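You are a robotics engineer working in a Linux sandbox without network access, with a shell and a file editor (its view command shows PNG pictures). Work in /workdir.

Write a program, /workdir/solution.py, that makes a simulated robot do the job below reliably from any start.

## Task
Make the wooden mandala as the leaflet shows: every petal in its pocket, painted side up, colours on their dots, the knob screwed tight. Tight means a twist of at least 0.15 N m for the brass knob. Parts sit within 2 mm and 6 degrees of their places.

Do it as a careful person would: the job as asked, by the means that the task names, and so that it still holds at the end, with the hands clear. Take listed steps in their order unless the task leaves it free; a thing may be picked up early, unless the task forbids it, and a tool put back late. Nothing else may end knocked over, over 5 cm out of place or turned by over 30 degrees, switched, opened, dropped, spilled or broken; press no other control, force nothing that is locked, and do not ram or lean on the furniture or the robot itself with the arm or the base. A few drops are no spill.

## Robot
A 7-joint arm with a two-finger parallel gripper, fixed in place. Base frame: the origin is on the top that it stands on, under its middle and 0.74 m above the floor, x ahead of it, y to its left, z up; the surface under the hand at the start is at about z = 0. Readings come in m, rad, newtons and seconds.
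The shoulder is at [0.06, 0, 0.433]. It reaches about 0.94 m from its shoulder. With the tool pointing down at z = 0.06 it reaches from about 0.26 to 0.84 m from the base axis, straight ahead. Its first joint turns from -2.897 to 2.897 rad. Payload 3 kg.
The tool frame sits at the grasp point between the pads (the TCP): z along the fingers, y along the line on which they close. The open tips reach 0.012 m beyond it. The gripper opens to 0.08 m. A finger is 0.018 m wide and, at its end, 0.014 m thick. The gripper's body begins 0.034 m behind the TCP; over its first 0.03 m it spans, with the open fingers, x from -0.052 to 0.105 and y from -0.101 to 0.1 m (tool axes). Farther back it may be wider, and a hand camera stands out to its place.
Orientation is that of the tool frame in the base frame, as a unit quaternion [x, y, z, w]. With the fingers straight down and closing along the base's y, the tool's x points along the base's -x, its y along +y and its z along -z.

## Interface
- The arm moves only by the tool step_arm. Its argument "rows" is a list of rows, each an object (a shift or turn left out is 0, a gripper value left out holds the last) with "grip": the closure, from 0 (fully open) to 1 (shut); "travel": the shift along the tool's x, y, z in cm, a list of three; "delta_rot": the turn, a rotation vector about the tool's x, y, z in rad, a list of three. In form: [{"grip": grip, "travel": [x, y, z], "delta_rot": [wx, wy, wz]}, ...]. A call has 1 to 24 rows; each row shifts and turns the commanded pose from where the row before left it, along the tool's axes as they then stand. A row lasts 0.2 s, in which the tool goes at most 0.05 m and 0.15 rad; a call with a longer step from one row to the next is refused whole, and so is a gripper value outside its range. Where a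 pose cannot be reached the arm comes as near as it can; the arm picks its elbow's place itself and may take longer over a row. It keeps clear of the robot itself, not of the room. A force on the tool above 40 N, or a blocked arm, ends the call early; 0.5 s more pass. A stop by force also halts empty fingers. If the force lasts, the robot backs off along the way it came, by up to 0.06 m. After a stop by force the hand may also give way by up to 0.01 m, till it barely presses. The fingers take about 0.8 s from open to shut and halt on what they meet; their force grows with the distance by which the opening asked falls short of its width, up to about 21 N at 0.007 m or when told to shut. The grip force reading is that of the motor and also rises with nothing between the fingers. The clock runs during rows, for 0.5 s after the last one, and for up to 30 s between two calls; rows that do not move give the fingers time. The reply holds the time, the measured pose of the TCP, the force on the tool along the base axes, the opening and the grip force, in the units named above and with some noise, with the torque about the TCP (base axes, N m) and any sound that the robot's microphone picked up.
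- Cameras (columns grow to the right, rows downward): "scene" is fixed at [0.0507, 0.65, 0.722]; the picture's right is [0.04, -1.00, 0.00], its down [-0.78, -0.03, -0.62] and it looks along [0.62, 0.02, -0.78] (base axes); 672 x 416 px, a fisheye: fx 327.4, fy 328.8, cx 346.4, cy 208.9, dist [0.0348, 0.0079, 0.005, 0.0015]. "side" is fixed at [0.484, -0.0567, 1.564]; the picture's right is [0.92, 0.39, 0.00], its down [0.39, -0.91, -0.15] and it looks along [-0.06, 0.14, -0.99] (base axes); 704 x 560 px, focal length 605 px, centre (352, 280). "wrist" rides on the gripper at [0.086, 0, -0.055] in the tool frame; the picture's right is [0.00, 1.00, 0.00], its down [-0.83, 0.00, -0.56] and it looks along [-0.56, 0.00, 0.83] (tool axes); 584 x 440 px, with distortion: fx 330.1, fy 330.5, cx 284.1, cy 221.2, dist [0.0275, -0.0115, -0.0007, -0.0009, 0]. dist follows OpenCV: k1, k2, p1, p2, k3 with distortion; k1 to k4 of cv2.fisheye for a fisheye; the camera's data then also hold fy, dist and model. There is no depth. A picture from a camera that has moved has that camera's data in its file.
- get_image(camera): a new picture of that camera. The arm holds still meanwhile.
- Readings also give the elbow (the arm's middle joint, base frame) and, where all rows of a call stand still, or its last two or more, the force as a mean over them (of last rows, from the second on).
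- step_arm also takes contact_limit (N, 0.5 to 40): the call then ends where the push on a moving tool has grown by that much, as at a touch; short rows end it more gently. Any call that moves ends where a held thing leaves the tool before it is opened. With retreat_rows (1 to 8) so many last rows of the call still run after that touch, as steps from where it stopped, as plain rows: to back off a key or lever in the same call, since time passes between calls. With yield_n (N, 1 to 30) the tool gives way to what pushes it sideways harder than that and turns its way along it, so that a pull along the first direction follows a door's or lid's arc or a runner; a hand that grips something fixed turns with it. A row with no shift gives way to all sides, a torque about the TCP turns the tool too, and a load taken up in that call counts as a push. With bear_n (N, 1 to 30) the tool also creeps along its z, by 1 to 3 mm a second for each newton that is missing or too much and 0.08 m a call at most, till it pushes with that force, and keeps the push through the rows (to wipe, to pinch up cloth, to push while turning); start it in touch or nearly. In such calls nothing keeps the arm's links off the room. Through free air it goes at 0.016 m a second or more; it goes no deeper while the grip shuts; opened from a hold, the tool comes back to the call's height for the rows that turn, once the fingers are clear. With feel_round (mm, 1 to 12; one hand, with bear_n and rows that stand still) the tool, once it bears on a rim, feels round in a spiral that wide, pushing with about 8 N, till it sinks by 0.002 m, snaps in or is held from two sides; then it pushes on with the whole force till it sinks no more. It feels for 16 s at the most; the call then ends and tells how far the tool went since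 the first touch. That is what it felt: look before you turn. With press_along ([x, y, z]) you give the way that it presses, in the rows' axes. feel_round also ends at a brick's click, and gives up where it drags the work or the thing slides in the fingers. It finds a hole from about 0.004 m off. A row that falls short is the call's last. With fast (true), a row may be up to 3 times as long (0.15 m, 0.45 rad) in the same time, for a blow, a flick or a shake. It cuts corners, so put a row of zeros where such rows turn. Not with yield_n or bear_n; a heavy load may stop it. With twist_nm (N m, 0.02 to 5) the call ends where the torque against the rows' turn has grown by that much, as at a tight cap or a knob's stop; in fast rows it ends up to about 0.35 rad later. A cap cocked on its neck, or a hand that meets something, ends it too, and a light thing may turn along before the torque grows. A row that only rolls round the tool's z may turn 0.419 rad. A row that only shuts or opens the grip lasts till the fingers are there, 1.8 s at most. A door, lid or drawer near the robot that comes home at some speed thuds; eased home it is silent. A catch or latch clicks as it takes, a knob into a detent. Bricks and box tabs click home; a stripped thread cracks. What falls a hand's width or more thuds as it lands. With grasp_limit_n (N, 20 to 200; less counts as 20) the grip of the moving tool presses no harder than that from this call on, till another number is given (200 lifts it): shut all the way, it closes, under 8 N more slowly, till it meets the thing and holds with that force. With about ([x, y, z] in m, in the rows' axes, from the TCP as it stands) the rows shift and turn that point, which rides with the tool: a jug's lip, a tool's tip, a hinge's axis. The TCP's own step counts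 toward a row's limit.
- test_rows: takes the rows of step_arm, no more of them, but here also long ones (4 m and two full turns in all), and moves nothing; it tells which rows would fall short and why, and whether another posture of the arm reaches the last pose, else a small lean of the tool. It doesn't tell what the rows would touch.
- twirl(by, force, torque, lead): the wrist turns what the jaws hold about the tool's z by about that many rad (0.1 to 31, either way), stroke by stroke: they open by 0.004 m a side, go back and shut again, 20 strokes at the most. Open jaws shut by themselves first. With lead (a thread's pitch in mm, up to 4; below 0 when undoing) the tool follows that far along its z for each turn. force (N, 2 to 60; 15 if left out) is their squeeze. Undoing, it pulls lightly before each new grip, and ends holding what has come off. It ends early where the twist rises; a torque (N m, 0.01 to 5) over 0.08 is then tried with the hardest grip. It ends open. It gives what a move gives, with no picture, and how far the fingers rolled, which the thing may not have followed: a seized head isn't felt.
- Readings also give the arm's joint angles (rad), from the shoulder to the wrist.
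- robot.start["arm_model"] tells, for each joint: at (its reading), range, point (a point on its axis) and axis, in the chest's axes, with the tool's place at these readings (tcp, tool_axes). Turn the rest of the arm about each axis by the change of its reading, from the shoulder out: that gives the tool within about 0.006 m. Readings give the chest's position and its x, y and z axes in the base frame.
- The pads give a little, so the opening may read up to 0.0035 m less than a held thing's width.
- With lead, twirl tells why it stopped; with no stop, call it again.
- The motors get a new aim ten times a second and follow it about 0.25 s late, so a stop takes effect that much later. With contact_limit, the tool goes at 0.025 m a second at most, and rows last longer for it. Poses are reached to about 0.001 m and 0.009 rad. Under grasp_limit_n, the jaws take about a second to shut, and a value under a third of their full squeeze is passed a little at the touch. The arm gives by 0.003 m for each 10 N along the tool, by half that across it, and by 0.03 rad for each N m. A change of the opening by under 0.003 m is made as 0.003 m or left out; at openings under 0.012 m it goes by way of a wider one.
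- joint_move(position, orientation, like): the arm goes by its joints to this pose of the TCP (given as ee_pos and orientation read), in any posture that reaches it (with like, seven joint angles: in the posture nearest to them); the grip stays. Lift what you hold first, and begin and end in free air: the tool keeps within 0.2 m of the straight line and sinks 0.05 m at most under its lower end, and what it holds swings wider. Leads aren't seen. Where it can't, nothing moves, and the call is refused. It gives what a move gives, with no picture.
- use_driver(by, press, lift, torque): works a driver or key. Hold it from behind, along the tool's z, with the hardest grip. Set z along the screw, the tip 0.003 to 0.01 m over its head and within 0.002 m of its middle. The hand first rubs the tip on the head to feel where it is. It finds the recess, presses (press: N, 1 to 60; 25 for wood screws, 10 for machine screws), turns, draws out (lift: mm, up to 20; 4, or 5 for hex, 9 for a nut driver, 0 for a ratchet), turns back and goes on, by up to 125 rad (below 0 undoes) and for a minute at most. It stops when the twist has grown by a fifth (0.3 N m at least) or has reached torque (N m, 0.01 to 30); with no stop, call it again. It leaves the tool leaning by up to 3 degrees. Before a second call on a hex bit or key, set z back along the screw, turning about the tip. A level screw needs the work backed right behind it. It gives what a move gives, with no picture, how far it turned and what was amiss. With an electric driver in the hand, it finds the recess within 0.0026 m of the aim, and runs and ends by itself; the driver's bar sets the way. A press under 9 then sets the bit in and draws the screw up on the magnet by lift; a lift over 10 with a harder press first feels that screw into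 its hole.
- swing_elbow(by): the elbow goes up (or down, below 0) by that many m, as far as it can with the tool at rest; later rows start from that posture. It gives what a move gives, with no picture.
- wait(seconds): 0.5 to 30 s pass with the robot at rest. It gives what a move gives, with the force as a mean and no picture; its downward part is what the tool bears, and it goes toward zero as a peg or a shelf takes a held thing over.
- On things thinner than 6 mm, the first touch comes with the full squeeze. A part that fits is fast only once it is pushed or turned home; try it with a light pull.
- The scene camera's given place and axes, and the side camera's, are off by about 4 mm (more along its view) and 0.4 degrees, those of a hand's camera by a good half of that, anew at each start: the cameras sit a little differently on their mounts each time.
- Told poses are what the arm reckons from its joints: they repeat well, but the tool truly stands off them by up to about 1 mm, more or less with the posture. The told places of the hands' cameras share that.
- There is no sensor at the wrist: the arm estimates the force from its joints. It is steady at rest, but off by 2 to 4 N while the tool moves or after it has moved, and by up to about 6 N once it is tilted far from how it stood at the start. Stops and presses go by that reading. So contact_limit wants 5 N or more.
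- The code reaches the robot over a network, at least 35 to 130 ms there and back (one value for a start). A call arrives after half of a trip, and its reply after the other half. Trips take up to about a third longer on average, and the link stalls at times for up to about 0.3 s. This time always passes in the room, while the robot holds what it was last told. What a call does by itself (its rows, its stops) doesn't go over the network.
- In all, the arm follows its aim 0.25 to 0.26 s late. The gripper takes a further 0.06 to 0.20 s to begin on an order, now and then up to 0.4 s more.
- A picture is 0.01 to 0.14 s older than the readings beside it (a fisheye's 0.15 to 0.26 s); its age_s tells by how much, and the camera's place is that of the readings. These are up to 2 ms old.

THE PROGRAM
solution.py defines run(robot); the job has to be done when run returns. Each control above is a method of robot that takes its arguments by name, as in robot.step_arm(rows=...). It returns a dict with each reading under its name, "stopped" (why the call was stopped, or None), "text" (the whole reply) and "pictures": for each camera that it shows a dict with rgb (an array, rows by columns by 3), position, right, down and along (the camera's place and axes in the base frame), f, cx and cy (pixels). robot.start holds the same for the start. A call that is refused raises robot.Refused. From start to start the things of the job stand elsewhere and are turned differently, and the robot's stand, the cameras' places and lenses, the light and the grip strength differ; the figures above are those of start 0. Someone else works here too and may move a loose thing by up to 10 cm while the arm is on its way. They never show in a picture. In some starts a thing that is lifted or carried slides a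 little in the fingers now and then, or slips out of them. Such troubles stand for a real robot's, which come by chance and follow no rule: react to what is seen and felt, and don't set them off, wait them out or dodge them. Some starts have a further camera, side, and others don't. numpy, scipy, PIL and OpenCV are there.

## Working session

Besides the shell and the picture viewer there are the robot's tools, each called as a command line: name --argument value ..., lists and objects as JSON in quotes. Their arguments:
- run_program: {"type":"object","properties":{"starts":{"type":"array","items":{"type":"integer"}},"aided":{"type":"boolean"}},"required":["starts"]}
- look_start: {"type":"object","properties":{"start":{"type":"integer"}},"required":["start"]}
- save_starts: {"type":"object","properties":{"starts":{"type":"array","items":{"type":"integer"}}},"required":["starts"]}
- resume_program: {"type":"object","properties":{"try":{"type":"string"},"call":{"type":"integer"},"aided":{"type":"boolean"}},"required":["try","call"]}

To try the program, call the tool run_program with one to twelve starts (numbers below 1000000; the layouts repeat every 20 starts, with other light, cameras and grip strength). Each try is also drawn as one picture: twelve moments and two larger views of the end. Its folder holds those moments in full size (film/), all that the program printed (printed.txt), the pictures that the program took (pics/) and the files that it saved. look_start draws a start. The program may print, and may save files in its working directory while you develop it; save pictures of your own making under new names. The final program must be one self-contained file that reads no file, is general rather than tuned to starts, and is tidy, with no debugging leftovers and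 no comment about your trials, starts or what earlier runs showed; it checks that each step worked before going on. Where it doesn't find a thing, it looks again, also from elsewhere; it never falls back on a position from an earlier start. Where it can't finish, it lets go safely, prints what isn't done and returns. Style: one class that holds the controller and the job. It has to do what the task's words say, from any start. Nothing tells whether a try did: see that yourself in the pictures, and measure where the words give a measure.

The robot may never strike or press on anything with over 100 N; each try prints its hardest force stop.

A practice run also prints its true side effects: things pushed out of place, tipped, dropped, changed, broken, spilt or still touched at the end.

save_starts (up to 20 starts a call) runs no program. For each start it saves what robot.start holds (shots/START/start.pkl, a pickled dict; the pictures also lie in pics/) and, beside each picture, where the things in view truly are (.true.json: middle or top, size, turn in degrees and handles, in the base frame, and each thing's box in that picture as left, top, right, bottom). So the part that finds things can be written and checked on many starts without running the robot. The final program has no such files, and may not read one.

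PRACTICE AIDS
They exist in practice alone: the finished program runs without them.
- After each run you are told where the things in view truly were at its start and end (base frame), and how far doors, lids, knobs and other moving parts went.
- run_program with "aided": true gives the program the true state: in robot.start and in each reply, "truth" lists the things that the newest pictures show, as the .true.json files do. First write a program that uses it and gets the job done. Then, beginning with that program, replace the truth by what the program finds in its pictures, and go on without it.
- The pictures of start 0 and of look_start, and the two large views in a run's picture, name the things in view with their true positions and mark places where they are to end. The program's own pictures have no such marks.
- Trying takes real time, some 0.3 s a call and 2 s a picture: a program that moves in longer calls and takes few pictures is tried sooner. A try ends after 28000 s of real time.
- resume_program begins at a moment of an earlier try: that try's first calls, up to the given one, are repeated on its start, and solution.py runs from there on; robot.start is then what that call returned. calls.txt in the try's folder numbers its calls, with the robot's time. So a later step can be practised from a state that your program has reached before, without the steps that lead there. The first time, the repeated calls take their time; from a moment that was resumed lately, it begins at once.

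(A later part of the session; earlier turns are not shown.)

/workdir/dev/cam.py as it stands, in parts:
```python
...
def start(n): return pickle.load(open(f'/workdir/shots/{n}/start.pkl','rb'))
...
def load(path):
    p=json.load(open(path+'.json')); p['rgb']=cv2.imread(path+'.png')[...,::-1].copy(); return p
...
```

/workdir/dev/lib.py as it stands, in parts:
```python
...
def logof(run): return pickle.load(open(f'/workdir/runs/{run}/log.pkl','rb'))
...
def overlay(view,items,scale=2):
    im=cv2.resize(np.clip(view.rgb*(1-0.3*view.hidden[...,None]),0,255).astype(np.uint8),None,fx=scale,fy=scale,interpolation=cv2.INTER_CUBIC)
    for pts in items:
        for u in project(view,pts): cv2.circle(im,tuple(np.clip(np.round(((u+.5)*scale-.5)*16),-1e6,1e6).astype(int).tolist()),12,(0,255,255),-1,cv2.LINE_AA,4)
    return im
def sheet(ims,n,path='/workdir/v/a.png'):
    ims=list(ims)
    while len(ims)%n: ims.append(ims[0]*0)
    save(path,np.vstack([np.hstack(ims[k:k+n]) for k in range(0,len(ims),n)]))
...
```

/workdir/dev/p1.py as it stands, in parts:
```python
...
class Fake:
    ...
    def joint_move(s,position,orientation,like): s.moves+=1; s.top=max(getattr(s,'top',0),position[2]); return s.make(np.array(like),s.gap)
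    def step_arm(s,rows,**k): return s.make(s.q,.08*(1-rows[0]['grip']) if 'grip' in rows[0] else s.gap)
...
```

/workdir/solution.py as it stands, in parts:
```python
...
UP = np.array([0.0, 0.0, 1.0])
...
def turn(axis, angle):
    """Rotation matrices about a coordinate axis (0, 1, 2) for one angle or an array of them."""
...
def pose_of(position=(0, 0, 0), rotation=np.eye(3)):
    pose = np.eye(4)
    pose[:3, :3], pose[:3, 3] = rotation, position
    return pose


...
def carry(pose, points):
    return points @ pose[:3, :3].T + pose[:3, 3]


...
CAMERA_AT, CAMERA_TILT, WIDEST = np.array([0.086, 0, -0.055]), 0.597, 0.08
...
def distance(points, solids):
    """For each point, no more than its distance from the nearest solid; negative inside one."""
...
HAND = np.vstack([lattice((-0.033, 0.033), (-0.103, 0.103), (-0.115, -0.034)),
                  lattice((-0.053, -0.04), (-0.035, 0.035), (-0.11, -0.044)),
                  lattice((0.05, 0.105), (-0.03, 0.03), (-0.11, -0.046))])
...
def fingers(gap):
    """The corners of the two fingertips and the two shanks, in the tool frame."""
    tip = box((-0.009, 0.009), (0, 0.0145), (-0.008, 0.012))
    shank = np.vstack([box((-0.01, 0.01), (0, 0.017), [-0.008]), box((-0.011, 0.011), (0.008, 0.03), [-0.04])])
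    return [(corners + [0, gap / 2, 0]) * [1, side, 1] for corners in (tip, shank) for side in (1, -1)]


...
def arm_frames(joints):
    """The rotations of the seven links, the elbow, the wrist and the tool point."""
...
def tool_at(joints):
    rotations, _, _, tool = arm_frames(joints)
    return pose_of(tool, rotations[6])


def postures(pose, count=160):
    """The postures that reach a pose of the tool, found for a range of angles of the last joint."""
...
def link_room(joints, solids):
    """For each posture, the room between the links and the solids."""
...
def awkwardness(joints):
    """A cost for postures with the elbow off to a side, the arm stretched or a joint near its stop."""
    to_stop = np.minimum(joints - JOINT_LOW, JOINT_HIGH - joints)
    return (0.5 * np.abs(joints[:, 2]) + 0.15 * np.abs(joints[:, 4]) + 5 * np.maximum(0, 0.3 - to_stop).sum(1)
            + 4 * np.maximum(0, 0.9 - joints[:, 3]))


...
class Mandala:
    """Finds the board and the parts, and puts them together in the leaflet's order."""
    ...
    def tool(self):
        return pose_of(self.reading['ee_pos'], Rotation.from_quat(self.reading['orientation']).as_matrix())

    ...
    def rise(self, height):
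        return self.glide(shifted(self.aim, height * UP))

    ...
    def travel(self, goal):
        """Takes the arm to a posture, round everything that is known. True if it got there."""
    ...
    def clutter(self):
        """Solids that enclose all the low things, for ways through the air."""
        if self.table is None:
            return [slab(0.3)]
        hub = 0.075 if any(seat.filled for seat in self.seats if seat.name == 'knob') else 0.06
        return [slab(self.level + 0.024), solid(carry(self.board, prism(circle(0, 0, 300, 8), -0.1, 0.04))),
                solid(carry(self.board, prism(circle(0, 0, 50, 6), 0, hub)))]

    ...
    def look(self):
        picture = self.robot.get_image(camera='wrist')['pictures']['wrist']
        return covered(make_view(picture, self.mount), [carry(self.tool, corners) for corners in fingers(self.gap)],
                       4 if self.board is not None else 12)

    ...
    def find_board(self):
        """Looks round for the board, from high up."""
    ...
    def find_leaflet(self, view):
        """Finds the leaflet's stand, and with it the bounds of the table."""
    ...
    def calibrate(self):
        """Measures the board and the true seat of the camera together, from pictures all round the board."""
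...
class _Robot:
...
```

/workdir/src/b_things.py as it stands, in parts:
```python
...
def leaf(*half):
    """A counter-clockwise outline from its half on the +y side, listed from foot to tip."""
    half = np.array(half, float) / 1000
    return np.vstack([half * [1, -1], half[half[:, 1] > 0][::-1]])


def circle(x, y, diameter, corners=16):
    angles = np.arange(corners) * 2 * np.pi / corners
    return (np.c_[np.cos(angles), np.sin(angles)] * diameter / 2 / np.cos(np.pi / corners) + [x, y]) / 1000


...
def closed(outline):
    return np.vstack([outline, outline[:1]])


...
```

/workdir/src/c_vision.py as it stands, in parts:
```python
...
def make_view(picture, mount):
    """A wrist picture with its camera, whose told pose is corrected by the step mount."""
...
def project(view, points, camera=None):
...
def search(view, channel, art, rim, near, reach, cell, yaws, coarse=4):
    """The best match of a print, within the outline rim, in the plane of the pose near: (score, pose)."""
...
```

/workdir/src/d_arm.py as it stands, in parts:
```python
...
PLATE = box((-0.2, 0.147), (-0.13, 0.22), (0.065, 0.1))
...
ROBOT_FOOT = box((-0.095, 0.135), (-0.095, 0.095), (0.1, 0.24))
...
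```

View /workdir/runs/010_start3/film.png

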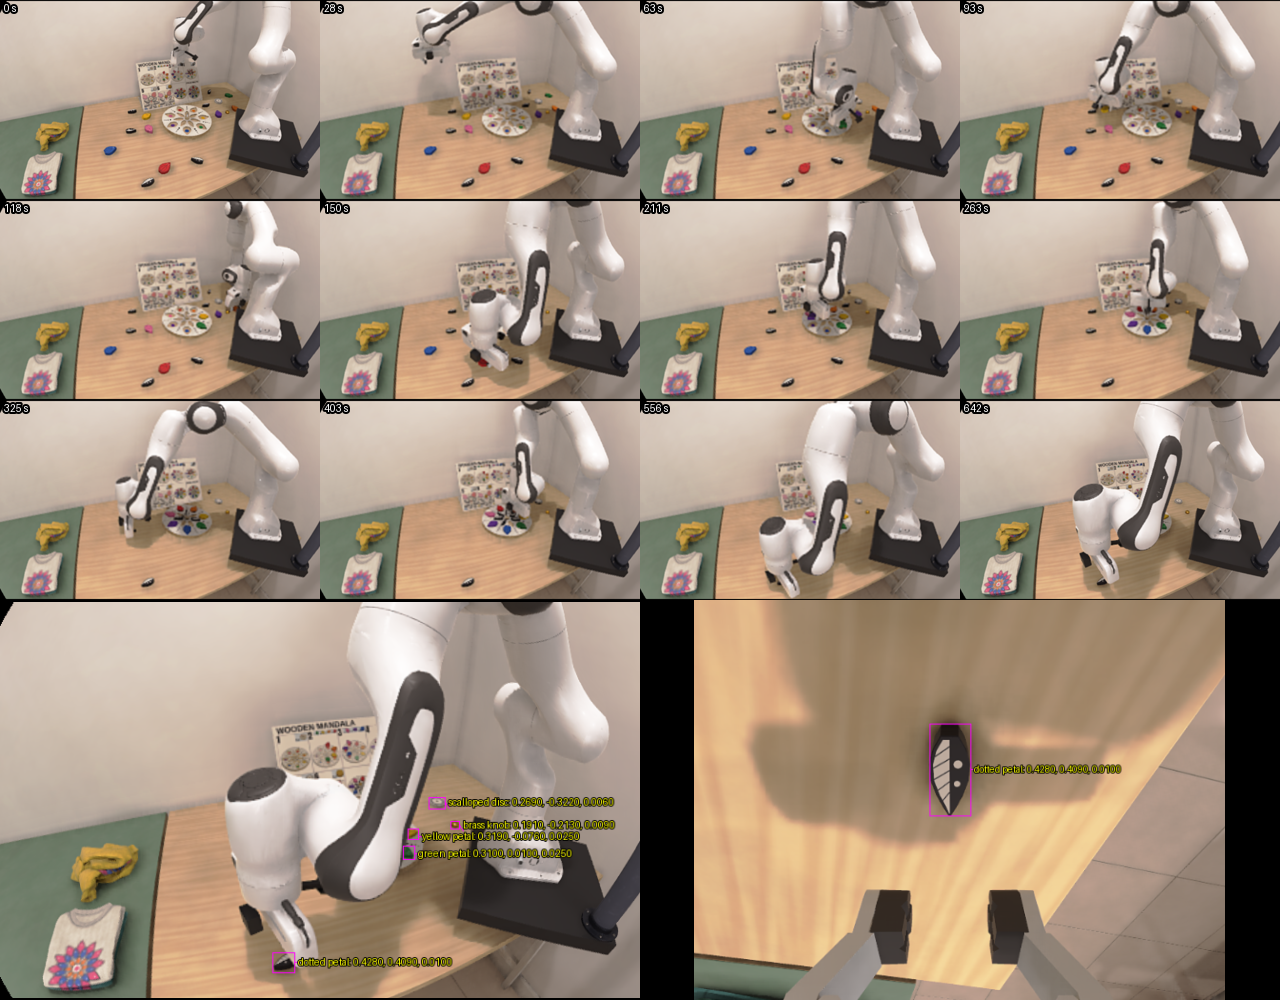

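```bash
cd /workdir/runs/010_start3; grep -n "call .*F\|REFUSED\|posture off\|close_in\|lower\|< fit" trace.txt | cut -c1-260 | tail -75; grep -n "> fit" trace.txt | tail -2
```

```text
296:    - lower 0.008222 = True  cpu 0.0
302:< fit = True  cpu 2.6
308:        posture off [ 0.01 -0.    0.02 -0.    0.14  0.   -0.1 ] [-1.43  0.62  0.53  2.73 -0.01 -0.08  1.39]
321:    - close_in <357.9 -27.8 45.9 y-174.3 l162.6> = True [-0.36  0.23 -0.38  0.73 -0.04  1.7 ] cpu 0.0
322:    - lower 0.00822 = True  cpu 0.0
323:      call 225 step_arm [0.3588, -0.028, 0.0375] F [-0.7, 0.2, 1.9] [0.14, -0.01, -0.02] gap 0.0288 0.1 stopped in row 1: the force on the tool passed its limit at 40 N (the  ['mean force: [-1.3, -0.38, 4.28]', 'stops so far: 1, the hardest at 40 N', 'stop
329:< fit = True  cpu 1.0
347:    - close_in <446.9 3.9 47.3 y-148.6 l145.0> = True [ 0.26 -0.73  0.33  0.7  -1.84 -3.69] cpu 0.0
348:        call 245 step_arm [0.447, 0.0038, 0.0435] F [2.8, 1.1, 2.1] [0.21, 0.19, -0.21] gap 0.0223 25.2 stopped in row 6: the force on the tool changed by as much as was aske 
349:    - lower 0.008934 = False  cpu 0.0
350:    - lower 0.004834 = True  cpu 0.0
356:< fit = True  cpu 1.1
374:    - close_in <410.3 27.6 43.4 y83.5 l179.4> = True [-0.1  -0.12  0.31  2.41 -0.14 -0.94] cpu 0.0
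375:    - lower 0.008914 = True  cpu 0.0
376:      call 267 step_arm [0.41, 0.0276, 0.0355] F [0.2, -1.5, 0.9] [0.21, 0.01, 0.06] gap 0.0276 0.1 stopped in row 1: the force on the tool passed its limit at 40 N (the  ['mean force: [-3.31, -1.22, 5.9]', 'stops so far: 2, the hardest at 40 N', 'stopped 
382:< fit = True  cpu 1.1
406:    - close_in <451.6 -39.2 46.2 y160.4 l162.0> = True [ 0.16  0.15  0.3   0.08 -8.56 -5.37] cpu 0.0
407:    - lower 0.008903 = True  cpu 0.0
413:< fit = True  cpu 1.5
437:    - close_in <377.5 -65.3 43.5 y-122.0 l179.7> = True [-0.12  0.19  0.59 -0.57 -1.22  0.01] cpu 0.0
438:        call 317 step_arm [0.378, -0.0646, 0.0392] F [-0.2, 0.7, 1.5] [0.01, 0.0, 0.04] gap 0.0226 25.6 stopped in row 9: the force on the tool changed by as much as was aske 
439:    - lower 0.009185 = False  cpu 0.0
440:        call 318 step_arm [0.378, -0.0647, 0.0379] F [0.9, 0.4, 0.4] [0.01, -0.02, -0.02] gap 0.0226 24.8 stopped in row 5: the force on the tool changed by as much as was aske 
441:    - lower 0.004285 = False  cpu 0.0
447:< fit = True  cpu 1.9
465:        REFUSED joint_move it found no way there; nothing moved
466:        REFUSED joint_move it found no way there; nothing moved
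467:        REFUSED joint_move it found no way there; nothing moved
473:          call 339 step_arm [0.4285, 0.4103, 0.0177] F [-0.6, 1.4, 1.4] [0.01, -0.16, -0.13] gap 0.0226 24.8 stopped in row 24: the force on the tool changed by as much as was ask 
474:      - lower 0.056 = False  cpu 0.0
493:        REFUSED joint_move it found no way there; nothing moved
494:        REFUSED joint_move it found no way there; nothing moved
495:        REFUSED joint_move it found no way there; nothing moved
501:          call 359 step_arm [0.4287, 0.4105, 0.0176] F [-0.3, 0.9, 1.7] [0.0, -0.02, -0.15] gap 0.0225 24.8 stopped in row 24: the force on the tool changed by as much as was ask 
502:      - lower 0.056 = False  cpu 0.0
521:        REFUSED joint_move it found no way there; nothing moved
522:        REFUSED joint_move it found no way there; nothing moved
523:        REFUSED joint_move it found no way there; nothing moved
529:          call 379 step_arm [0.4286, 0.411, 0.0173] F [0.1, -0.4, 2.8] [0.21, 0.08, 0.07] gap 0.0225 25.1 stopped in row 24: the force on the tool changed by as much as was ask 
530:      - lower 0.056 = False  cpu 0.0
549:        REFUSED joint_move it found no way there; nothing moved
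550:        REFUSED joint_move it found no way there; nothing moved
551:        REFUSED joint_move it found no way there; nothing moved
557:          call 399 step_arm [0.4284, 0.4106, 0.0179] F [-0.4, 0.6, 1.3] [0.0, 0.02, -0.08] gap 0.0225 25.4 stopped in row 24: the force on the tool changed by as much as was ask 
558:      - lower 0.056 = False  cpu 0.0
577:        REFUSED joint_move it found no way there; nothing moved
578:        REFUSED joint_move it found no way there; nothing moved
579:        REFUSED joint_move it found no way there; nothing moved
585:          call 419 step_arm [0.4288, 0.411, 0.0177] F [-1.2, 1.2, 2.0] [-0.09, -0.21, 0.02] gap 0.0225 25.2 stopped in row 24: the force on the tool changed by as much as was ask 
586:      - lower 0.056 = False  cpu 0.0
605:        REFUSED joint_move it found no way there; nothing moved
606:        REFUSED joint_move it found no way there; nothing moved
607:        REFUSED joint_move it found no way there; nothing moved
613:          call 439 step_arm [0.4288, 0.4106, 0.0182] F [-0.8, -0.1, 1.2] [0.05, -0.14, 0.03] gap 0.0225 25.0 stopped in row 24: the force on the tool changed by as much as was ask 
614:      - lower 0.056 = False  cpu 0.0
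633:        REFUSED joint_move it found no way there; nothing moved
634:        REFUSED joint_move it found no way there; nothing moved
635:        REFUSED joint_move it found no way there; nothing moved
641:          call 459 step_arm [0.4287, 0.4108, 0.0178] F [0.3, 0.9, 1.8] [-0.01, 0.01, -0.02] gap 0.0225 24.7 stopped in row 24: the force on the tool changed by as much as was ask 
642:      - lower 0.056 = False  cpu 0.0
661:        REFUSED joint_move it found no way there; nothing moved
662:        REFUSED joint_move it found no way there; nothing moved
663:        REFUSED joint_move it found no way there; nothing moved
669:          call 479 step_arm [0.4287, 0.4107, 0.0179] F [-1.0, 0.9, 2.3] [0.0, -0.11, -0.02] gap 0.0225 25.4 stopped in row 24: the force on the tool changed by as much as was ask 
670:      - lower 0.056 = False  cpu 0.0
689:        REFUSED joint_move it found no way there; nothing moved
690:        REFUSED joint_move it found no way there; nothing moved
691:        REFUSED joint_move it found no way there; nothing moved
697:          call 499 step_arm [0.4285, 0.4105, 0.0181] F [0.2, 1.5, 1.9] [-0.13, -0.05, -0.03] gap 0.0225 26.0 stopped in row 24: the force on the tool changed by as much as was ask 
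698:      - lower 0.056 = False  cpu 0.0
717:        REFUSED joint_move it found no way there; nothing moved
718:        REFUSED joint_move it found no way there; nothing moved
719:        REFUSED joint_move it found no way there; nothing moved
725:      - lower 0.056 = True  cpu 0.0
728:< fit = False  cpu 13.7
414:> fit dotted @368.5
448:> fit dotted @404.4
```

```bash
cd /workdir/runs/010_start3; sed -n '308,329p;362,382p;448,478p' trace.txt | cut -c1-420; grep -n "^2[2][3-6] \|^26[5-8] \|^33[0-6] " calls.txt | cut -c1-500; head -3 calls.txt
```

```text
        posture off [ 0.01 -0.    0.02 -0.    0.14  0.   -0.1 ] [-1.43  0.62  0.53  2.73 -0.01 -0.08  1.39]
    - travel [-1.435  0.616  0.526  2.728 -0.007 -0.079  1.393] = True  cpu 0.0
      pic 42 call 209
        fit dotted 0.99 <341.1 -225.1 -0.4 y44.1 l0.2> [ 0.2 -1.4  0.   0.4  3.  -1.2]
    - confirm {name=dotted pose=<341.1 -225.1 -0.4 y44.1 l0.0> exact=True misses=0} view = True  cpu 0.0
      shut 0.0228 24.9
  < pick_up = True  cpu 0.1
  > insert {cost=3.53 grip=<-2.0 0.0 20.9 y-0.0 l162.8> width=0.023 opening=0.036 rise=[0.    0.    0.052] pose=<356.5 -27.9 16.9 y-173.6 l0.0>} @279.5
    - travel [-0.145  0.375  0.026  2.759 -0.255  0.311  0.025] = True  cpu 0.1
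      pic 43 call 216
        fit dotted 0.98 <356.8 -27.3 68.3 y-173.2 l0.4> [-0.7 -0.2 -0.8 -0.4  6.2  8.6]
    - track_held view = True <-4.7 0.2 20.9 y-0.6 l162.6> world <356.8 -27.3 68.3 y-173.2 l0.4> cpu 0.0
    - track_board view = True <404.6 -22.4 -0.3 y-19.4 l0.0> cpu 0.0
    - close_in <357.9 -27.8 45.9 y-174.3 l162.6> = True [-0.36  0.23 -0.38  0.73 -0.04  1.7 ] cpu 0.0
    - lower 0.00822 = True  cpu 0.0
      call 225 step_arm [0.3588, -0.028, 0.0375] F [-0.7, 0.2, 1.9] [0.14, -0.01, -0.02] gap 0.0288 0.1 stopped in row 1: the force on the tool passed its limit at 40 N (the  ['mean force: [-1.3, -0.38, 4.28]', 'stops so far: 1, the hardest at 40 N', 'stopped in row 1: the force on the tool passed its limit at 40 N (the readings are from after the stop); the commanded pose is now the measured one']
  < insert = True  cpu 0.2
    pic 44 call 227
  - track_board view = True <404.8 -22.4 -0.2 y-19.3 l0.0> cpu 0.0
      fit dotted 0.99 <357.2 -28.2 16.3 y-173.7 l0.5> [-0.8  0.5 -0.6  1.1  8.  -1.5]
  - sits {name=dotted pose=<-44.0 -21.2 17.0 y-154.3 l0.0> filled=True} view = True  cpu 0.0
< fit = True  cpu 1.0
    - travel [ 0.32   0.803 -0.003  1.914  0.006  0.424 -0.299] = True  cpu 0.0
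      pic 48 call 252
        fit dotted 0.99 <637.6 190.1 -0.8 y-145.0 l0.1> [-0.8 -0.2 -0.2 -0.1  1.8 -1.4]
    - confirm {name=dotted pose=<637.6 190.1 -0.8 y-145.0 l0.0> exact=True misses=0} view = True  cpu 0.0
      shut 0.0226 25.3
  < pick_up = True  cpu 0.1
  > insert {cost=2.122 grip=<1.5 0.0 18.8 y-0.0 l180.0> width=0.023 opening=0.036 rise=[0.    0.    0.052] pose=<410.2 26.3 16.9 y83.5 l0.0>} @327.2
    - travel [ 0.081  0.44   0.002  2.775  0.013 -0.073  1.753] = True  cpu 0.0
      pic 49 call 258
        fit dotted 0.99 <410.6 25.4 69.0 y83.8 l0.8> [-0.3 -0.3  0.1  2.6  8.7  1.1]
    - track_held view = True <-1.8 0.3 18.6 y-0.0 l179.3> world <410.6 25.4 69.0 y83.8 l0.8> cpu 0.0
    - track_board view = True <404.8 -22.5 -0.0 y-19.4 l0.0> cpu 0.0
    - close_in <410.3 27.6 43.4 y83.5 l179.4> = True [-0.1  -0.12  0.31  2.41 -0.14 -0.94] cpu 0.0
    - lower 0.008914 = True  cpu 0.0
      call 267 step_arm [0.41, 0.0276, 0.0355] F [0.2, -1.5, 0.9] [0.21, 0.01, 0.06] gap 0.0276 0.1 stopped in row 1: the force on the tool passed its limit at 40 N (the  ['mean force: [-3.31, -1.22, 5.9]', 'stops so far: 2, the hardest at 40 N', 'stopped in row 1: the force on the tool passed its limit at 40 N (the readings are from after the stop); the commanded pose is now the measured one']
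  < insert = True  cpu 0.1
    pic 50 call 269
  - track_board view = True <404.9 -22.5 -0.1 y-19.3 l0.0> cpu 0.0
      fit dotted 0.99 <409.9 25.9 16.2 y83.1 l0.5> [-0.1  0.6 -0.7  1.3  7.3 -6.9]
  - sits {name=dotted pose=<-10.9 47.6 17.0 y102.9 l0.0> filled=True} view = True  cpu 0.0
< fit = True  cpu 1.1
> fit dotted @404.4
  > locate dotted @404.4
      - travel [ 0.951  0.584 -0.037  2.153 -0.479  0.574 -0.749] = True  cpu 0.0
        pic 59 call 324
    - look_at [0.403 0.395 0.01 ] 0.19 = view  cpu 0.1
        fit dotted 0.99 <408.6 408.2 -0.2 y59.2 l0.1> [ 0.6  0.2 -0.2 -1.4 -1.2 23.9]
    - note_parts view False = None dotted(100,61) dotted*(409,408) disc*(269,-322) knob*(191,-213) cpu 0.5
  < locate = {name=dotted pose=<408.6 408.2 -0.2 y59.2 l0.0> exact=True misses=0}  cpu 0.6
  - choose_grip {name=dotted pose=<408.6 408.2 -0.2 y59.2 l0.0> exact=True misses=0} [[1.241 <370.1 12.1 17.0 y134.9 l0.0> {name=dotted pose=<-44.0 21.2 17.0 y154.3 l0.0> filled=False}]] = {cost=2.394 grip=<1.5 0.0 18.8 y180.0 l180.0> width=0.023 opening=0.036 rise=[0.    0.    0.052] pose=<370.1 12.1 17.0 y134.9 l0.0>}  cpu 0.4
  > pick_up {name=dotted pose=<408.6 408.2 -0.2 y59.2 l0.0> exact=True misses=0} {cost=2.394 grip=<1.5 0.0 18.8 y180.0 l180.0> width=0.023 opening=0.036 rise=[0.    0.    0.052] pose=<370.1 12.1 17.0 y134.9 l0.0>} @408.5
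    - travel [ 0.854  0.691  0.008  2.171 -0.019  0.28  -0.155] = True  cpu 0.0
      pic 60 call 327
        fit dotted 1.00 <408.6 408.8 -0.7 y59.2 l0.1> [ 0.4  0.3 -0.5  1.4 -2.1  0.2]
    - confirm {name=dotted pose=<408.6 408.8 -0.7 y59.2 l0.0> exact=True misses=0} view = True  cpu 0.0
      shut 0.0226 24.7
  < pick_up = True  cpu 0.1
  > insert {cost=2.394 grip=<1.5 0.0 18.8 y180.0 l180.0> width=0.023 opening=0.036 rise=[0.    0.    0.052] pose=<370.1 12.1 17.0 y134.9 l0.0>} @417.6
        REFUSED joint_move it found no way there; nothing moved
        REFUSED joint_move it found no way there; nothing moved
        REFUSED joint_move it found no way there; nothing moved
    - travel [ 0.135  0.557 -0.262  2.453 -2.386 -0.201 -0.047] = False  cpu 0.0
  < insert = False  cpu 0.0
  > lay_aside @420.5
    > put_down <427.5 409.0 -0.1 y59.3 l0.0> @420.5
      - travel [ 0.838  0.711  0.001  2.122 -0.004  0.313 -0.191] = True  cpu 0.0
          call 339 step_arm [0.4285, 0.4103, 0.0177] F [-0.6, 1.4, 1.4] [0.01, -0.16, -0.13] gap 0.0226 24.8 stopped in row 24: the force on the tool changed by as much as was ask 
      - lower 0.056 = False  cpu 0.0
    < put_down = True  cpu 0.0
  < lay_aside = None  cpu 0.0
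  > locate dotted @429.2
      - travel [ 0.915  0.696 -0.061  1.902 -0.02   0.836 -0.17 ] = True  cpu 0.0
223:223 288.9 s step_arm
224:224 291.3 s step_arm
225:225 292.2 s step_arm
226:226 293.3 s step_arm
265:265 336.1 s step_arm
266:266 338.4 s step_arm
267:267 339.4 s step_arm
268:268 340.5 s step_arm
330:330 416.4 s step_arm
331:331 417.6 s step_arm
332:332 418.5 s step_arm
333:333 419.5 s step_arm
334:334 420.5 s step_arm
335:335 421.5 s joint_move
336:336 427.2 s step_arm
1 2.4 s step_arm
2 4.4 s joint_move
3 4.4 s get_image
```

```bash
cd /workdir; cat src/[a-d]_*.py > solution.py; cat >> solution.py <<'E'
def run(robot):
    q0=np.array(robot.start['joint angles']); g=np.array([0.135,0.557,-0.262,2.453,-2.386,-0.201,-0.047])
    print('q0',q0, robot.start['ee_pos'])
    def jm(q,like=True):
        T=tool_at(q)
        try:
            r=robot.joint_move(position=T[:3,3].tolist(),orientation=Rotation.from_matrix(T[:3,:3]).as_quat().tolist(),**({'like':q.tolist()} if like else {}))
            print('ok',np.round(q,2),'->',np.round(np.array(r['joint angles'])-q,2),r['clock'],r['stopped']); return True
        except robot.Refused as e: print('refused',np.round(q,2),e); return False
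    J=np.linspace(q0,g,9); R,_,_,P=arm_frames(J); print(np.round(P,3).tolist(), np.round(np.arccos(-R[6][:,2,2]),2))
    jm(g)
    for s in (.9,.8,.7,.5,.3):
        if jm(q0+s*(g-q0)): break
    jm(g); jm(q0); jm(q0+.5*(g-q0)); jm(q0)
E
```

```text
(no output)
```

resume_program --try "010_start3" --call 331 --aided true

```text
start 3: the program ran to its end; ended at 422 s after 8 calls; force stops 2, the hardest at 40 N; side effects: petal dotted2 is still touched; picture: runs/011_start3/film.png
truly, at the start (base frame, m): red petal middle [0.38, 0.312, 0.008], turned -109.0 degrees; orange petal middle [0.147, -0.276, 0.008], turned -42.0 degrees; yellow petal middle [0.629, 0.041, 0.008], turned -113.0 degrees; green petal middle [0.205, -0.441, 0.008], turned -177.0 degrees; blue petal middle [0.647, 0.347, 0.008], turned -121.0 degrees; purple petal middle [0.246, -0.165, 0.008], turned -64.0 degrees; pink petal middle [0.559, 0.134, 0.008], turned 150.0 degrees; dotted petal middle [0.734, 0.043, 0.01], turned 46.0 degrees; dotted petal middle [0.356, -0.428, 0.01], turned -98.0 degrees; dotted petal middle [0.409, 0.408, 0.01], turned 59.0 degrees; dotted petal middle [0.06, -0.211, 0.01], turned -59.0 degrees; dotted petal middle [0.271, 0.223, 0.01], turned 5.0 degrees; dotted petal middle [0.341, -0.225, 0.01], turned 44.0 degrees; dotted petal middle [0.637, 0.189, 0.01], turned -145.0 degrees; scalloped disc middle [0.269, -0.322, 0.006], turned -102.0 degrees; brass knob middle [0.191, -0.213, 0.009], turned -3.0 degrees
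truly, at the end (base frame, m): red petal middle [0.476, -0.094, 0.025], turned -45.0 degrees; orange petal middle [0.393, -0.123, 0.025], turned -97.0 degrees; yellow petal middle [0.319, -0.076, 0.025], turned -148.0 degrees; green petal middle [0.31, 0.01, 0.025], turned 161.0 degrees; blue petal middle [0.371, 0.072, 0.025], turned 109.0 degrees; purple petal middle [0.457, 0.062, 0.025], turned 58.0 degrees; pink petal middle [0.504, -0.012, 0.025], turned 6.0 degrees; dotted petal middle [0.45, -0.039, 0.027], turned -19.0 degrees; dotted petal middle [0.378, -0.064, 0.027], turned -122.0 degrees; dotted petal middle [0.37, 0.012, 0.08], turned 135.0 degrees; dotted petal middle [0.446, 0.004, 0.027], turned 32.0 degrees; dotted petal middle [0.42, -0.069, 0.027], turned -70.0 degrees; dotted petal middle [0.356, -0.028, 0.027], turned -174.0 degrees; dotted petal middle [0.41, 0.027, 0.027], turned 83.0 degrees; scalloped disc middle [0.269, -0.322, 0.006], turned -102.0 degrees; brass knob middle [0.191, -0.213, 0.009], turned -3.0 degrees
q0 [ 0.848  0.693  0.014  2.169 -0.031  0.283 -0.145] [0.4089, 0.4097, 0.0701]
[[0.408, 0.41, 0.07], [0.448, 0.368, 0.074], [0.475, 0.324, 0.077], [0.488, 0.278, 0.079], [0.488, 0.229, 0.079], [0.475, 0.178, 0.079], [0.449, 0.125, 0.079], [0.414, 0.07, 0.082], [0.369, 0.013, 0.088]] [0.   0.1  0.17 0.21 0.22 0.21 0.16 0.09 0.  ]
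refused [ 0.14  0.56 -0.26  2.45 -2.39 -0.2  -0.05] it found no way there; nothing moved
refused [ 0.21  0.57 -0.23  2.42 -2.15 -0.15 -0.06] it found no way there; nothing moved
refused [ 0.28  0.58 -0.21  2.4  -1.92 -0.1  -0.07] it found no way there; nothing moved
ok [ 0.35  0.6  -0.18  2.37 -1.68 -0.06 -0.08] -> [-0.03 -0.    0.03  0.01  0.02  0.01 -0.03] 420.6 None
ok [ 0.14  0.56 -0.26  2.45 -2.39 -0.2  -0.05] -> [ 0.02 -0.   -0.04  0.03  0.12 -0.   -0.13] 422.3 None
refused [ 0.85  0.69  0.01  2.17 -0.03  0.28 -0.14] it found no way there; nothing moved
refused [ 0.49  0.62 -0.12  2.31 -1.21  0.04 -0.1 ] it found no way there; nothing moved
refused [ 0.85  0.69  0.01  2.17 -0.03  0.28 -0.14] it found no way there; nothing moved
```

```bash
cd /workdir; cat src/[a-d]_*.py > solution.py; cat >> solution.py <<'E'
def run(robot):
    q0=np.array(robot.start['joint angles']); g=np.array([0.135,0.557,-0.262,2.453,-2.386,-0.201,-0.047])
    cur=[q0]
    def jm(q,tag):
        T=tool_at(q)
        try:
            r=robot.joint_move(position=T[:3,3].tolist(),orientation=Rotation.from_matrix(T[:3,:3]).as_quat().tolist(),like=q.tolist())
            print(tag,'ok',np.round(np.abs(np.array(r['joint angles'])-q).max(),2),r['stopped'] or '',end=' | '); cur[0]=np.array(r['joint angles']); return True
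        except robot.Refused as e: print(tag,'REF',end=' | '); return False
    P=lambda s,up=0: q0+s*(g-q0)+np.array([0,-up,0,0,0,0,0.])+np.array([0,0,0,up,0,0,0.])*0
    for s in (.5,0,.3,.5,.7,1,.8,.7,.5,.3,0): jm(P(s),s)
    print()
    for s in (0,1,.5,0): jm(P(s,.4),f'up{s}')
    print(); jm(q0,'q0')
    robot.step_arm(rows=[{'travel':[0,0,2.5]}]*2); robot.step_arm(rows=[{'grip':.5}]); robot.step_arm(rows=[{'travel':[0,0,-2.5]}]*2)
    for s in (1,.5,0): jm(P(s),f'empty{s}')
E
```

```text
(no output)
```

resume_program --try "010_start3" --call 331 --aided true

```text
start 3: the program ran to its end; ended at 454 s after 22 calls; force stops 0; side effects: none; picture: runs/012_start3/film.png
truly, at the start (base frame, m): red petal middle [0.38, 0.312, 0.008], turned -109.0 degrees; orange petal middle [0.147, -0.276, 0.008], turned -42.0 degrees; yellow petal middle [0.629, 0.041, 0.008], turned -113.0 degrees; green petal middle [0.205, -0.441, 0.008], turned -177.0 degrees; blue petal middle [0.647, 0.347, 0.008], turned -121.0 degrees; purple petal middle [0.246, -0.165, 0.008], turned -64.0 degrees; pink petal middle [0.559, 0.134, 0.008], turned 150.0 degrees; dotted petal middle [0.734, 0.043, 0.01], turned 46.0 degrees; dotted petal middle [0.356, -0.428, 0.01], turned -98.0 degrees; dotted petal middle [0.409, 0.408, 0.01], turned 59.0 degrees; dotted petal middle [0.06, -0.211, 0.01], turned -59.0 degrees; dotted petal middle [0.271, 0.223, 0.01], turned 5.0 degrees; dotted petal middle [0.341, -0.225, 0.01], turned 44.0 degrees; dotted petal middle [0.637, 0.189, 0.01], turned -145.0 degrees; scalloped disc middle [0.269, -0.322, 0.006], turned -102.0 degrees; brass knob middle [0.191, -0.213, 0.009], turned -3.0 degrees
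truly, at the end (base frame, m): red petal middle [0.476, -0.094, 0.025], turned -45.0 degrees; orange petal middle [0.393, -0.123, 0.025], turned -97.0 degrees; blue petal middle [0.371, 0.072, 0.025], turned 109.0 degrees; purple petal middle [0.457, 0.062, 0.025], turned 58.0 degrees; pink petal middle [0.504, -0.012, 0.025], turned 6.0 degrees; dotted petal middle [0.45, -0.039, 0.027], turned -19.0 degrees; dotted petal middle [0.378, -0.064, 0.027], turned -122.0 degrees; dotted petal middle [0.407, 0.408, 0.01], turned 59.0 degrees; dotted petal middle [0.446, 0.004, 0.027], turned 32.0 degrees; dotted petal middle [0.42, -0.069, 0.027], turned -70.0 degrees; dotted petal middle [0.356, -0.028, 0.027], turned -174.0 degrees; dotted petal middle [0.41, 0.027, 0.027], turned 83.0 degrees; scalloped disc middle [0.269, -0.322, 0.006], turned -102.0 degrees; brass knob middle [0.191, -0.213, 0.009], turned -3.0 degrees; mandala board middle [0.404, -0.023, 0.029], turned -135.0 degrees
0.5 ok 0.03  | 0 ok 0.01  | 0.3 ok 0.01  | 0.5 ok 0.02  | 0.7 ok 0.03  | 1 ok 0.17  | 0.8 ok 0.08  | 0.7 ok 0.04  | 0.5 ok 0.03  | 0.3 ok 0.0  | 0 ok 0.01  | 
up0 ok 0.02  | up1 REF | up0.5 ok 0.04  | up0 ok 0.02  | 
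q0 ok 0.0  | empty1 ok 0.06  | empty0.5 ok 0.01  | empty0 ok 0.01  |
```

```bash
cd /workdir/dev; cat > w1.py <<'E'
from lib import *
import re
L=open('../runs/010_start3/trace.txt').read().split('\n')
q0=np.array([ 0.848,0.693,0.014,2.169,-0.031,0.283,-0.145]); g=np.array([0.135,0.557,-0.262,2.453,-2.386,-0.201,-0.047]); P=lambda s,up=0: q0+s*(g-q0)-np.array([0,up,0,0,0,0,0])
def feat(a,b,tag):
    J=np.linspace(a,b,41); R,_,_,T=arm_frames(J); z=R[6][:,:,2]
    ang=lambda u,v: np.arccos(np.clip((u*v).sum(-1),-1,1))
    s=np.linspace(0,1,41)[:,None]; zs=z[0]*(1-s)+z[-1]*s; zs/=np.linalg.norm(zs,axis=1)[:,None]
    up=R[6][:,2]; 
    d=T[-1]-T[0]; w=T-T[0]; t=np.clip(w@d/(d@d),0,1); 
    print(tag,'lean0 max %.3f end %.3f'%(ang(z,z[0]).max(),ang(z[-1],z[0])),'slerp %.3f'%ang(z,zs).max(),'up max %.3f end %.3f'%(ang(up,up[0]).max(),ang(up[-1],up[0])),'line %.3f'%np.linalg.norm(w-t[:,None]*d,axis=1).max(),np.round(b-a,1))
last=None
for i,l in enumerate(L[:470]):
    m=re.search(r'- travel \[(.*?)\] = (\w+)',l)
    if m:
        q=np.array(m.group(1).split(),float)
        if '> insert' in ' '.join(L[i-4:i]): feat(last,q,m.group(2))
        last=q
for s in (.9,.8): feat(q0,P(s),f'REF{s}')
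feat(q0,P(.7),'ok.7'); feat(P(.7),g,'ok'); g2=g+[0.02,0,-0.04,0.03,0.12,0,-0.13]; feat(g2,P(.5),'REF'); feat(P(0,.4),P(1,.4),'REF'); feat(P(0,.4),P(.5,.4),'ok')
E
python w1.py
```

```text
True lean0 max 0.066 end 0.001 slerp 0.066 up max 0.066 end 0.000 line 0.112 [ 1.6 -0.1 -0.   0.3  2.2 -0.1 -0.2]
True lean0 max 0.166 end 0.000 slerp 0.166 up max 0.166 end 0.000 line 0.025 [-0.1 -0.3  0.   0.6  1.9 -0.4 -1.4]
True lean0 max 0.057 end 0.000 slerp 0.057 up max 0.058 end 0.001 line 0.086 [ 0.9 -0.1 -0.1  0.3 -2.5  0.  -2.1]
True lean0 max 0.001 end 0.001 slerp 0.000 up max 0.000 end 0.000 line 0.053 [-1.  -0.1  0.   0.1 -0.  -0.  -2.1]
True lean0 max 0.002 end 0.002 slerp 0.001 up max 0.001 end 0.001 line 0.008 [-0.3 -0.2 -0.   0.3  0.  -0.1  2.2]
True lean0 max 0.047 end 0.001 slerp 0.047 up max 0.047 end 0.000 line 0.069 [ 0.4 -0.1  0.1 -0.  -2.3 -0.1  0.7]
True lean0 max 0.007 end 0.000 slerp 0.007 up max 0.007 end 0.000 line 0.041 [-0.3 -0.6 -0.   1.3  0.  -0.8  1.9]
True lean0 max 0.002 end 0.001 slerp 0.001 up max 0.001 end 0.001 line 0.044 [-1.  -0.1  0.  -0.1  0.   0.2  0.3]
True lean0 max 0.568 end 0.568 slerp 0.127 up max 0.074 end 0.001 line 0.015 [ 1.3 -0.2 -0.5  0.  -0.2  0.4 -1.4]
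True lean0 max 0.832 end 0.832 slerp 0.159 up max 0.016 end 0.001 line 0.108 [ 1.5  0.1  0.  -0.5  0.2  0.3 -0.2]
True lean0 max 0.001 end 0.001 slerp 0.001 up max 0.002 end 0.001 line 0.020 [-0.2 -0.4  0.   0.9  0.  -0.5  2.1]
True lean0 max 0.320 end 0.320 slerp 0.038 up max 0.053 end 0.001 line 0.013 [-0.2 -0.6  0.   1.1  0.4 -0.5  0.6]
True lean0 max 0.002 end 0.001 slerp 0.001 up max 0.002 end 0.001 line 0.048 [ 0.8 -0.2 -0.   0.6 -0.  -0.4  1.2]
False lean0 max 0.224 end 0.000 slerp 0.225 up max 0.224 end 0.001 line 0.097 [-0.7 -0.1 -0.3  0.3 -2.4 -0.5  0.1]
REF0.9 lean0 max 0.226 end 0.077 slerp 0.187 up max 0.224 end 0.073 line 0.083 [-0.6 -0.1 -0.2  0.3 -2.1 -0.4  0.1]
REF0.8 lean0 max 0.226 end 0.138 slerp 0.151 up max 0.224 end 0.135 line 0.068 [-0.6 -0.1 -0.2  0.2 -1.9 -0.4  0.1]
ok.7 lean0 max 0.226 end 0.185 slerp 0.117 up max 0.224 end 0.182 line 0.053 [-0.5 -0.1 -0.2  0.2 -1.6 -0.3  0.1]
ok lean0 max 0.183 end 0.183 slerp 0.017 up max 0.183 end 0.183 line 0.005 [-0.2 -0.  -0.1  0.1 -0.7 -0.1  0. ]
REF lean0 max 0.231 end 0.231 slerp 0.047 up max 0.232 end 0.232 line 0.021 [ 0.3  0.1  0.2 -0.2  1.1  0.2  0.1]
REF lean0 max 0.344 end 0.272 slerp 0.244 up max 0.695 end 0.672 line 0.102 [-0.7 -0.1 -0.3  0.3 -2.4 -0.5  0.1]
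ok lean0 max 0.337 end 0.337 slerp 0.063 up max 0.580 end 0.580 line 0.027 [-0.4 -0.1 -0.1  0.1 -1.2 -0.2  0. ]
```

```bash
cd /workdir/dev; cat > w2.py <<'E'
from lib import *
ims=[]
for run in ['008_start22','008_start25','008_start26','008_start28','010_start3']:
    L=logof(run)
    for k,e in enumerate(L):
        pic=[x for x in e if isinstance(x,dict) and 'rgb' in x][0]
        v=make_view(pic,np.zeros(6))
        pts=np.array([[.132,0,.1],[.06,-.08,.1],[.147,-.13,.1]])
        u=project(v,pts); ok=((u>10)&(u<[574,430])).all()
        if ok: print(run,k,np.round(v.camera[:3,3],2)); ims.append((run,k,v))
pickle.dump(ims,open('foot.pkl','wb'))
def edges(c):
    from itertools import combinations
    H=ConvexHull(c); out=[]
    for s in H.simplices:
        for a,b in combinations(s,2):
            if (np.abs(c[a]-c[b])>1e-6).sum()==1: out.append(np.linspace(c[a],c[b],30))
    return np.vstack(out)
sheet([overlay(v,[edges(PLATE),edges(ROBOT_FOOT)],1) for _,_,v in ims[:6]],3)
E
python w2.py
```

```text
010_start3 9 [ 0.16 -0.23  0.42]
```

View /workdir/v/a.png

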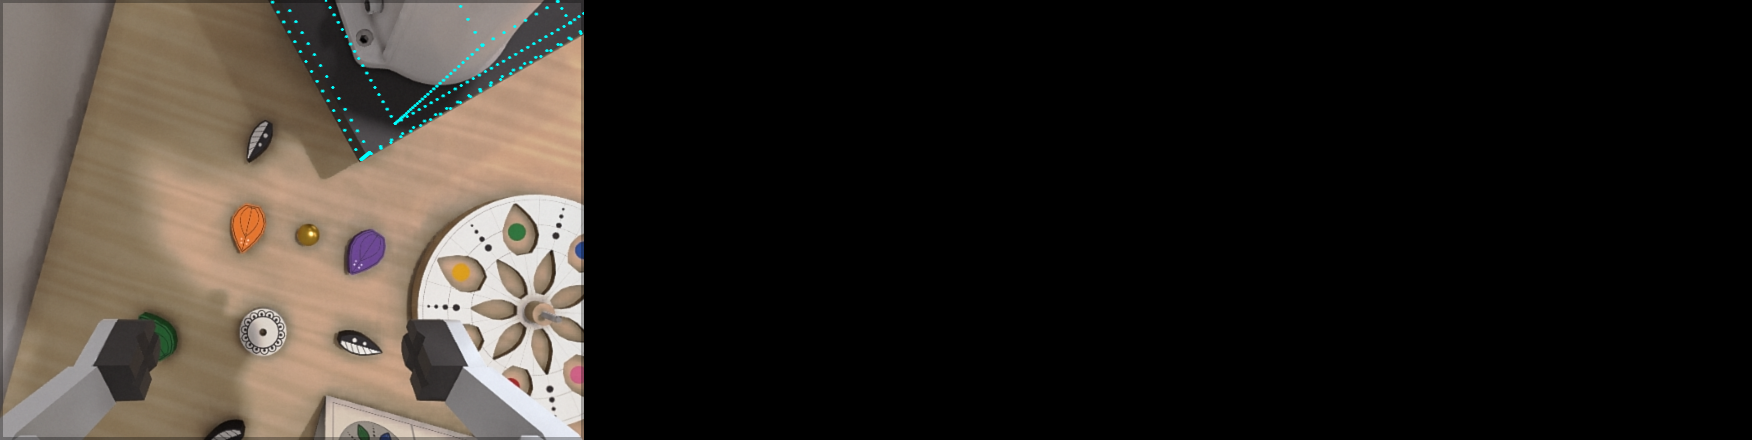

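```bash
cd /workdir; cat src/[a-z]_*.py > solution.py; cat >> solution.py <<'E'
def run(robot):
    r=_Robot(robot); j=Mandala(r)
    j.rise(max(0.0, 0.42 - j.tool[2, 3])); view, j.board = j.find_board(); j.find_leaflet(view); j.calibrate()
    shape = np.vstack([HAND, *fingers(WIDEST)]); solids=j.walls+j.clutter()
    for eye,at in (((.06,-.33,.17),(.06,-.1,.14)),((.25,-.25,.17),(.1,-.06,.14)),((.36,0,.17),(.1,0,.14)),((.2,-.16,.36),(.1,-.06,.1)),((.24,0,.36),(.12,0,.1)),((.05,-.2,.36),(.05,-.08,.1)),((.28,-.28,.1),(.14,-.12,.09)),((.25,.3,.2),(.1,.1,.1))):
        z=np.array(at)-eye; z/=np.linalg.norm(z); opts=[]
        for roll in np.arange(16)*np.pi/8:
            x=np.cross(z,UP); x/=np.linalg.norm(x); y=np.cross(z,x); C=np.c_[x,y,z]@turn(2,roll)
            M=np.array([[0,1,0],[-.83,0,-.56],[-.56,0,.83]]).T; u,_,vt=np.linalg.svd(C@M.T); A=u@vt; tool=pose_of(eye-A@CAMERA_AT,A)
            if distance(carry(tool,shape),solids).min()<.015: continue
            J=postures(tool)
            if len(J): J=J[link_room(J,solids)>.015]
            if len(J): c=awkwardness(J); opts.append((c.min(),J[c.argmin()]))
        for c,q in sorted(opts,key=lambda o:o[0])[:3]:
            if j.travel(q): j.look(); print('pic',eye); break
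    _pickle.dump(_LOG, open('log.pkl', 'wb')); _pickle.dump(j.mount, open('mount.pkl', 'wb'))
E
```

```text
(no output)
```

run_program --starts '[18]' --aided true

```text
start 18: the program ran to its end; ended at 53 s after 31 calls; force stops 0; side effects: none; picture: runs/013_start18/film.png
truly, at the start (base frame, m): red petal middle [0.501, 0.235, 0.008], turned -72.0 degrees; orange petal middle [0.117, -0.204, 0.008], turned -42.0 degrees; yellow petal middle [0.586, 0.306, 0.008], turned -109.0 degrees; green petal middle [0.317, -0.143, 0.008], turned -124.0 degrees; blue petal middle [0.757, 0.164, 0.008], turned 60.0 degrees; purple petal middle [0.186, -0.015, 0.008], turned -56.0 degrees; pink petal middle [0.677, 0.203, 0.008], turned 79.0 degrees; dotted petal middle [0.363, 0.298, 0.01], turned 89.0 degrees; dotted petal middle [0.347, -0.252, 0.01], turned -155.0 degrees; dotted petal middle [0.59, 0.161, 0.01], turned -146.0 degrees; dotted petal middle [0.238, -0.248, 0.01], turned 167.0 degrees; dotted petal middle [0.641, 0.125, 0.01], turned -29.0 degrees; dotted petal middle [0.307, -0.358, 0.01], turned -60.0 degrees; dotted petal middle [0.55, 0.422, 0.01], turned -33.0 degrees; scalloped disc middle [0.216, -0.419, 0.006], turned -138.0 degrees; brass knob middle [0.25, -0.173, 0.009], turned 117.0 degrees
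truly, at the end (base frame, m): red petal middle [0.501, 0.235, 0.008], turned -72.0 degrees; orange petal middle [0.117, -0.204, 0.008], turned -42.0 degrees; yellow petal middle [0.586, 0.306, 0.008], turned -109.0 degrees; green petal middle [0.317, -0.143, 0.008], turned -124.0 degrees; blue petal middle [0.757, 0.164, 0.008], turned 60.0 degrees; purple petal middle [0.186, -0.015, 0.008], turned -56.0 degrees; pink petal middle [0.677, 0.203, 0.008], turned 79.0 degrees; dotted petal middle [0.363, 0.298, 0.01], turned 89.0 degrees; dotted petal middle [0.347, -0.252, 0.01], turned -155.0 degrees; dotted petal middle [0.59, 0.161, 0.01], turned -146.0 degrees; dotted petal middle [0.238, -0.248, 0.01], turned 167.0 degrees; dotted petal middle [0.641, 0.125, 0.01], turned -29.0 degrees; dotted petal middle [0.307, -0.358, 0.01], turned -60.0 degrees; dotted petal middle [0.55, 0.422, 0.01], turned -33.0 degrees; scalloped disc middle [0.216, -0.419, 0.006], turned -138.0 degrees; brass knob middle [0.25, -0.173, 0.009], turned 117.0 degrees
pic (0.06, -0.33, 0.17)
pic (0.25, -0.25, 0.17)
pic (0.36, 0, 0.17)
pic (0.2, -0.16, 0.36)
pic (0.24, 0, 0.36)
pic (0.05, -0.2, 0.36)
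pic (0.28, -0.28, 0.1)
pic (0.25, 0.3, 0.2)
```

```bash
cd /workdir/dev; cat > w3.py <<'E'
from lib import *
L=logof('013_start18'); m=pickle.load(open('../runs/013_start18/mount.pkl','rb'))
V=[make_view(e[2],m) for e in L[-8:]]
def ring(o,z): o=closed(o); return np.vstack([np.linspace(np.r_[a,z],np.r_[b,z],max(2,int(np.linalg.norm(b-a)/.006))) for a,b in zip(o[:-1],o[1:])])
pl=np.array([(-.2,-.13),(.147,-.13),(.147,.22),(-.2,.22)])
low=leaf((-95,80),(-70,95),(75,88),(95,78),(120,45),(134,12))
sheet([overlay(v,[ring(pl,.1),ring(pl,.07),ring(low,.1),ring(circle(60,0,128),.18),ring(circle(60,0,120),.24)],1) for v in V],3)
E
python w3.py
```

```text
(no output)
```

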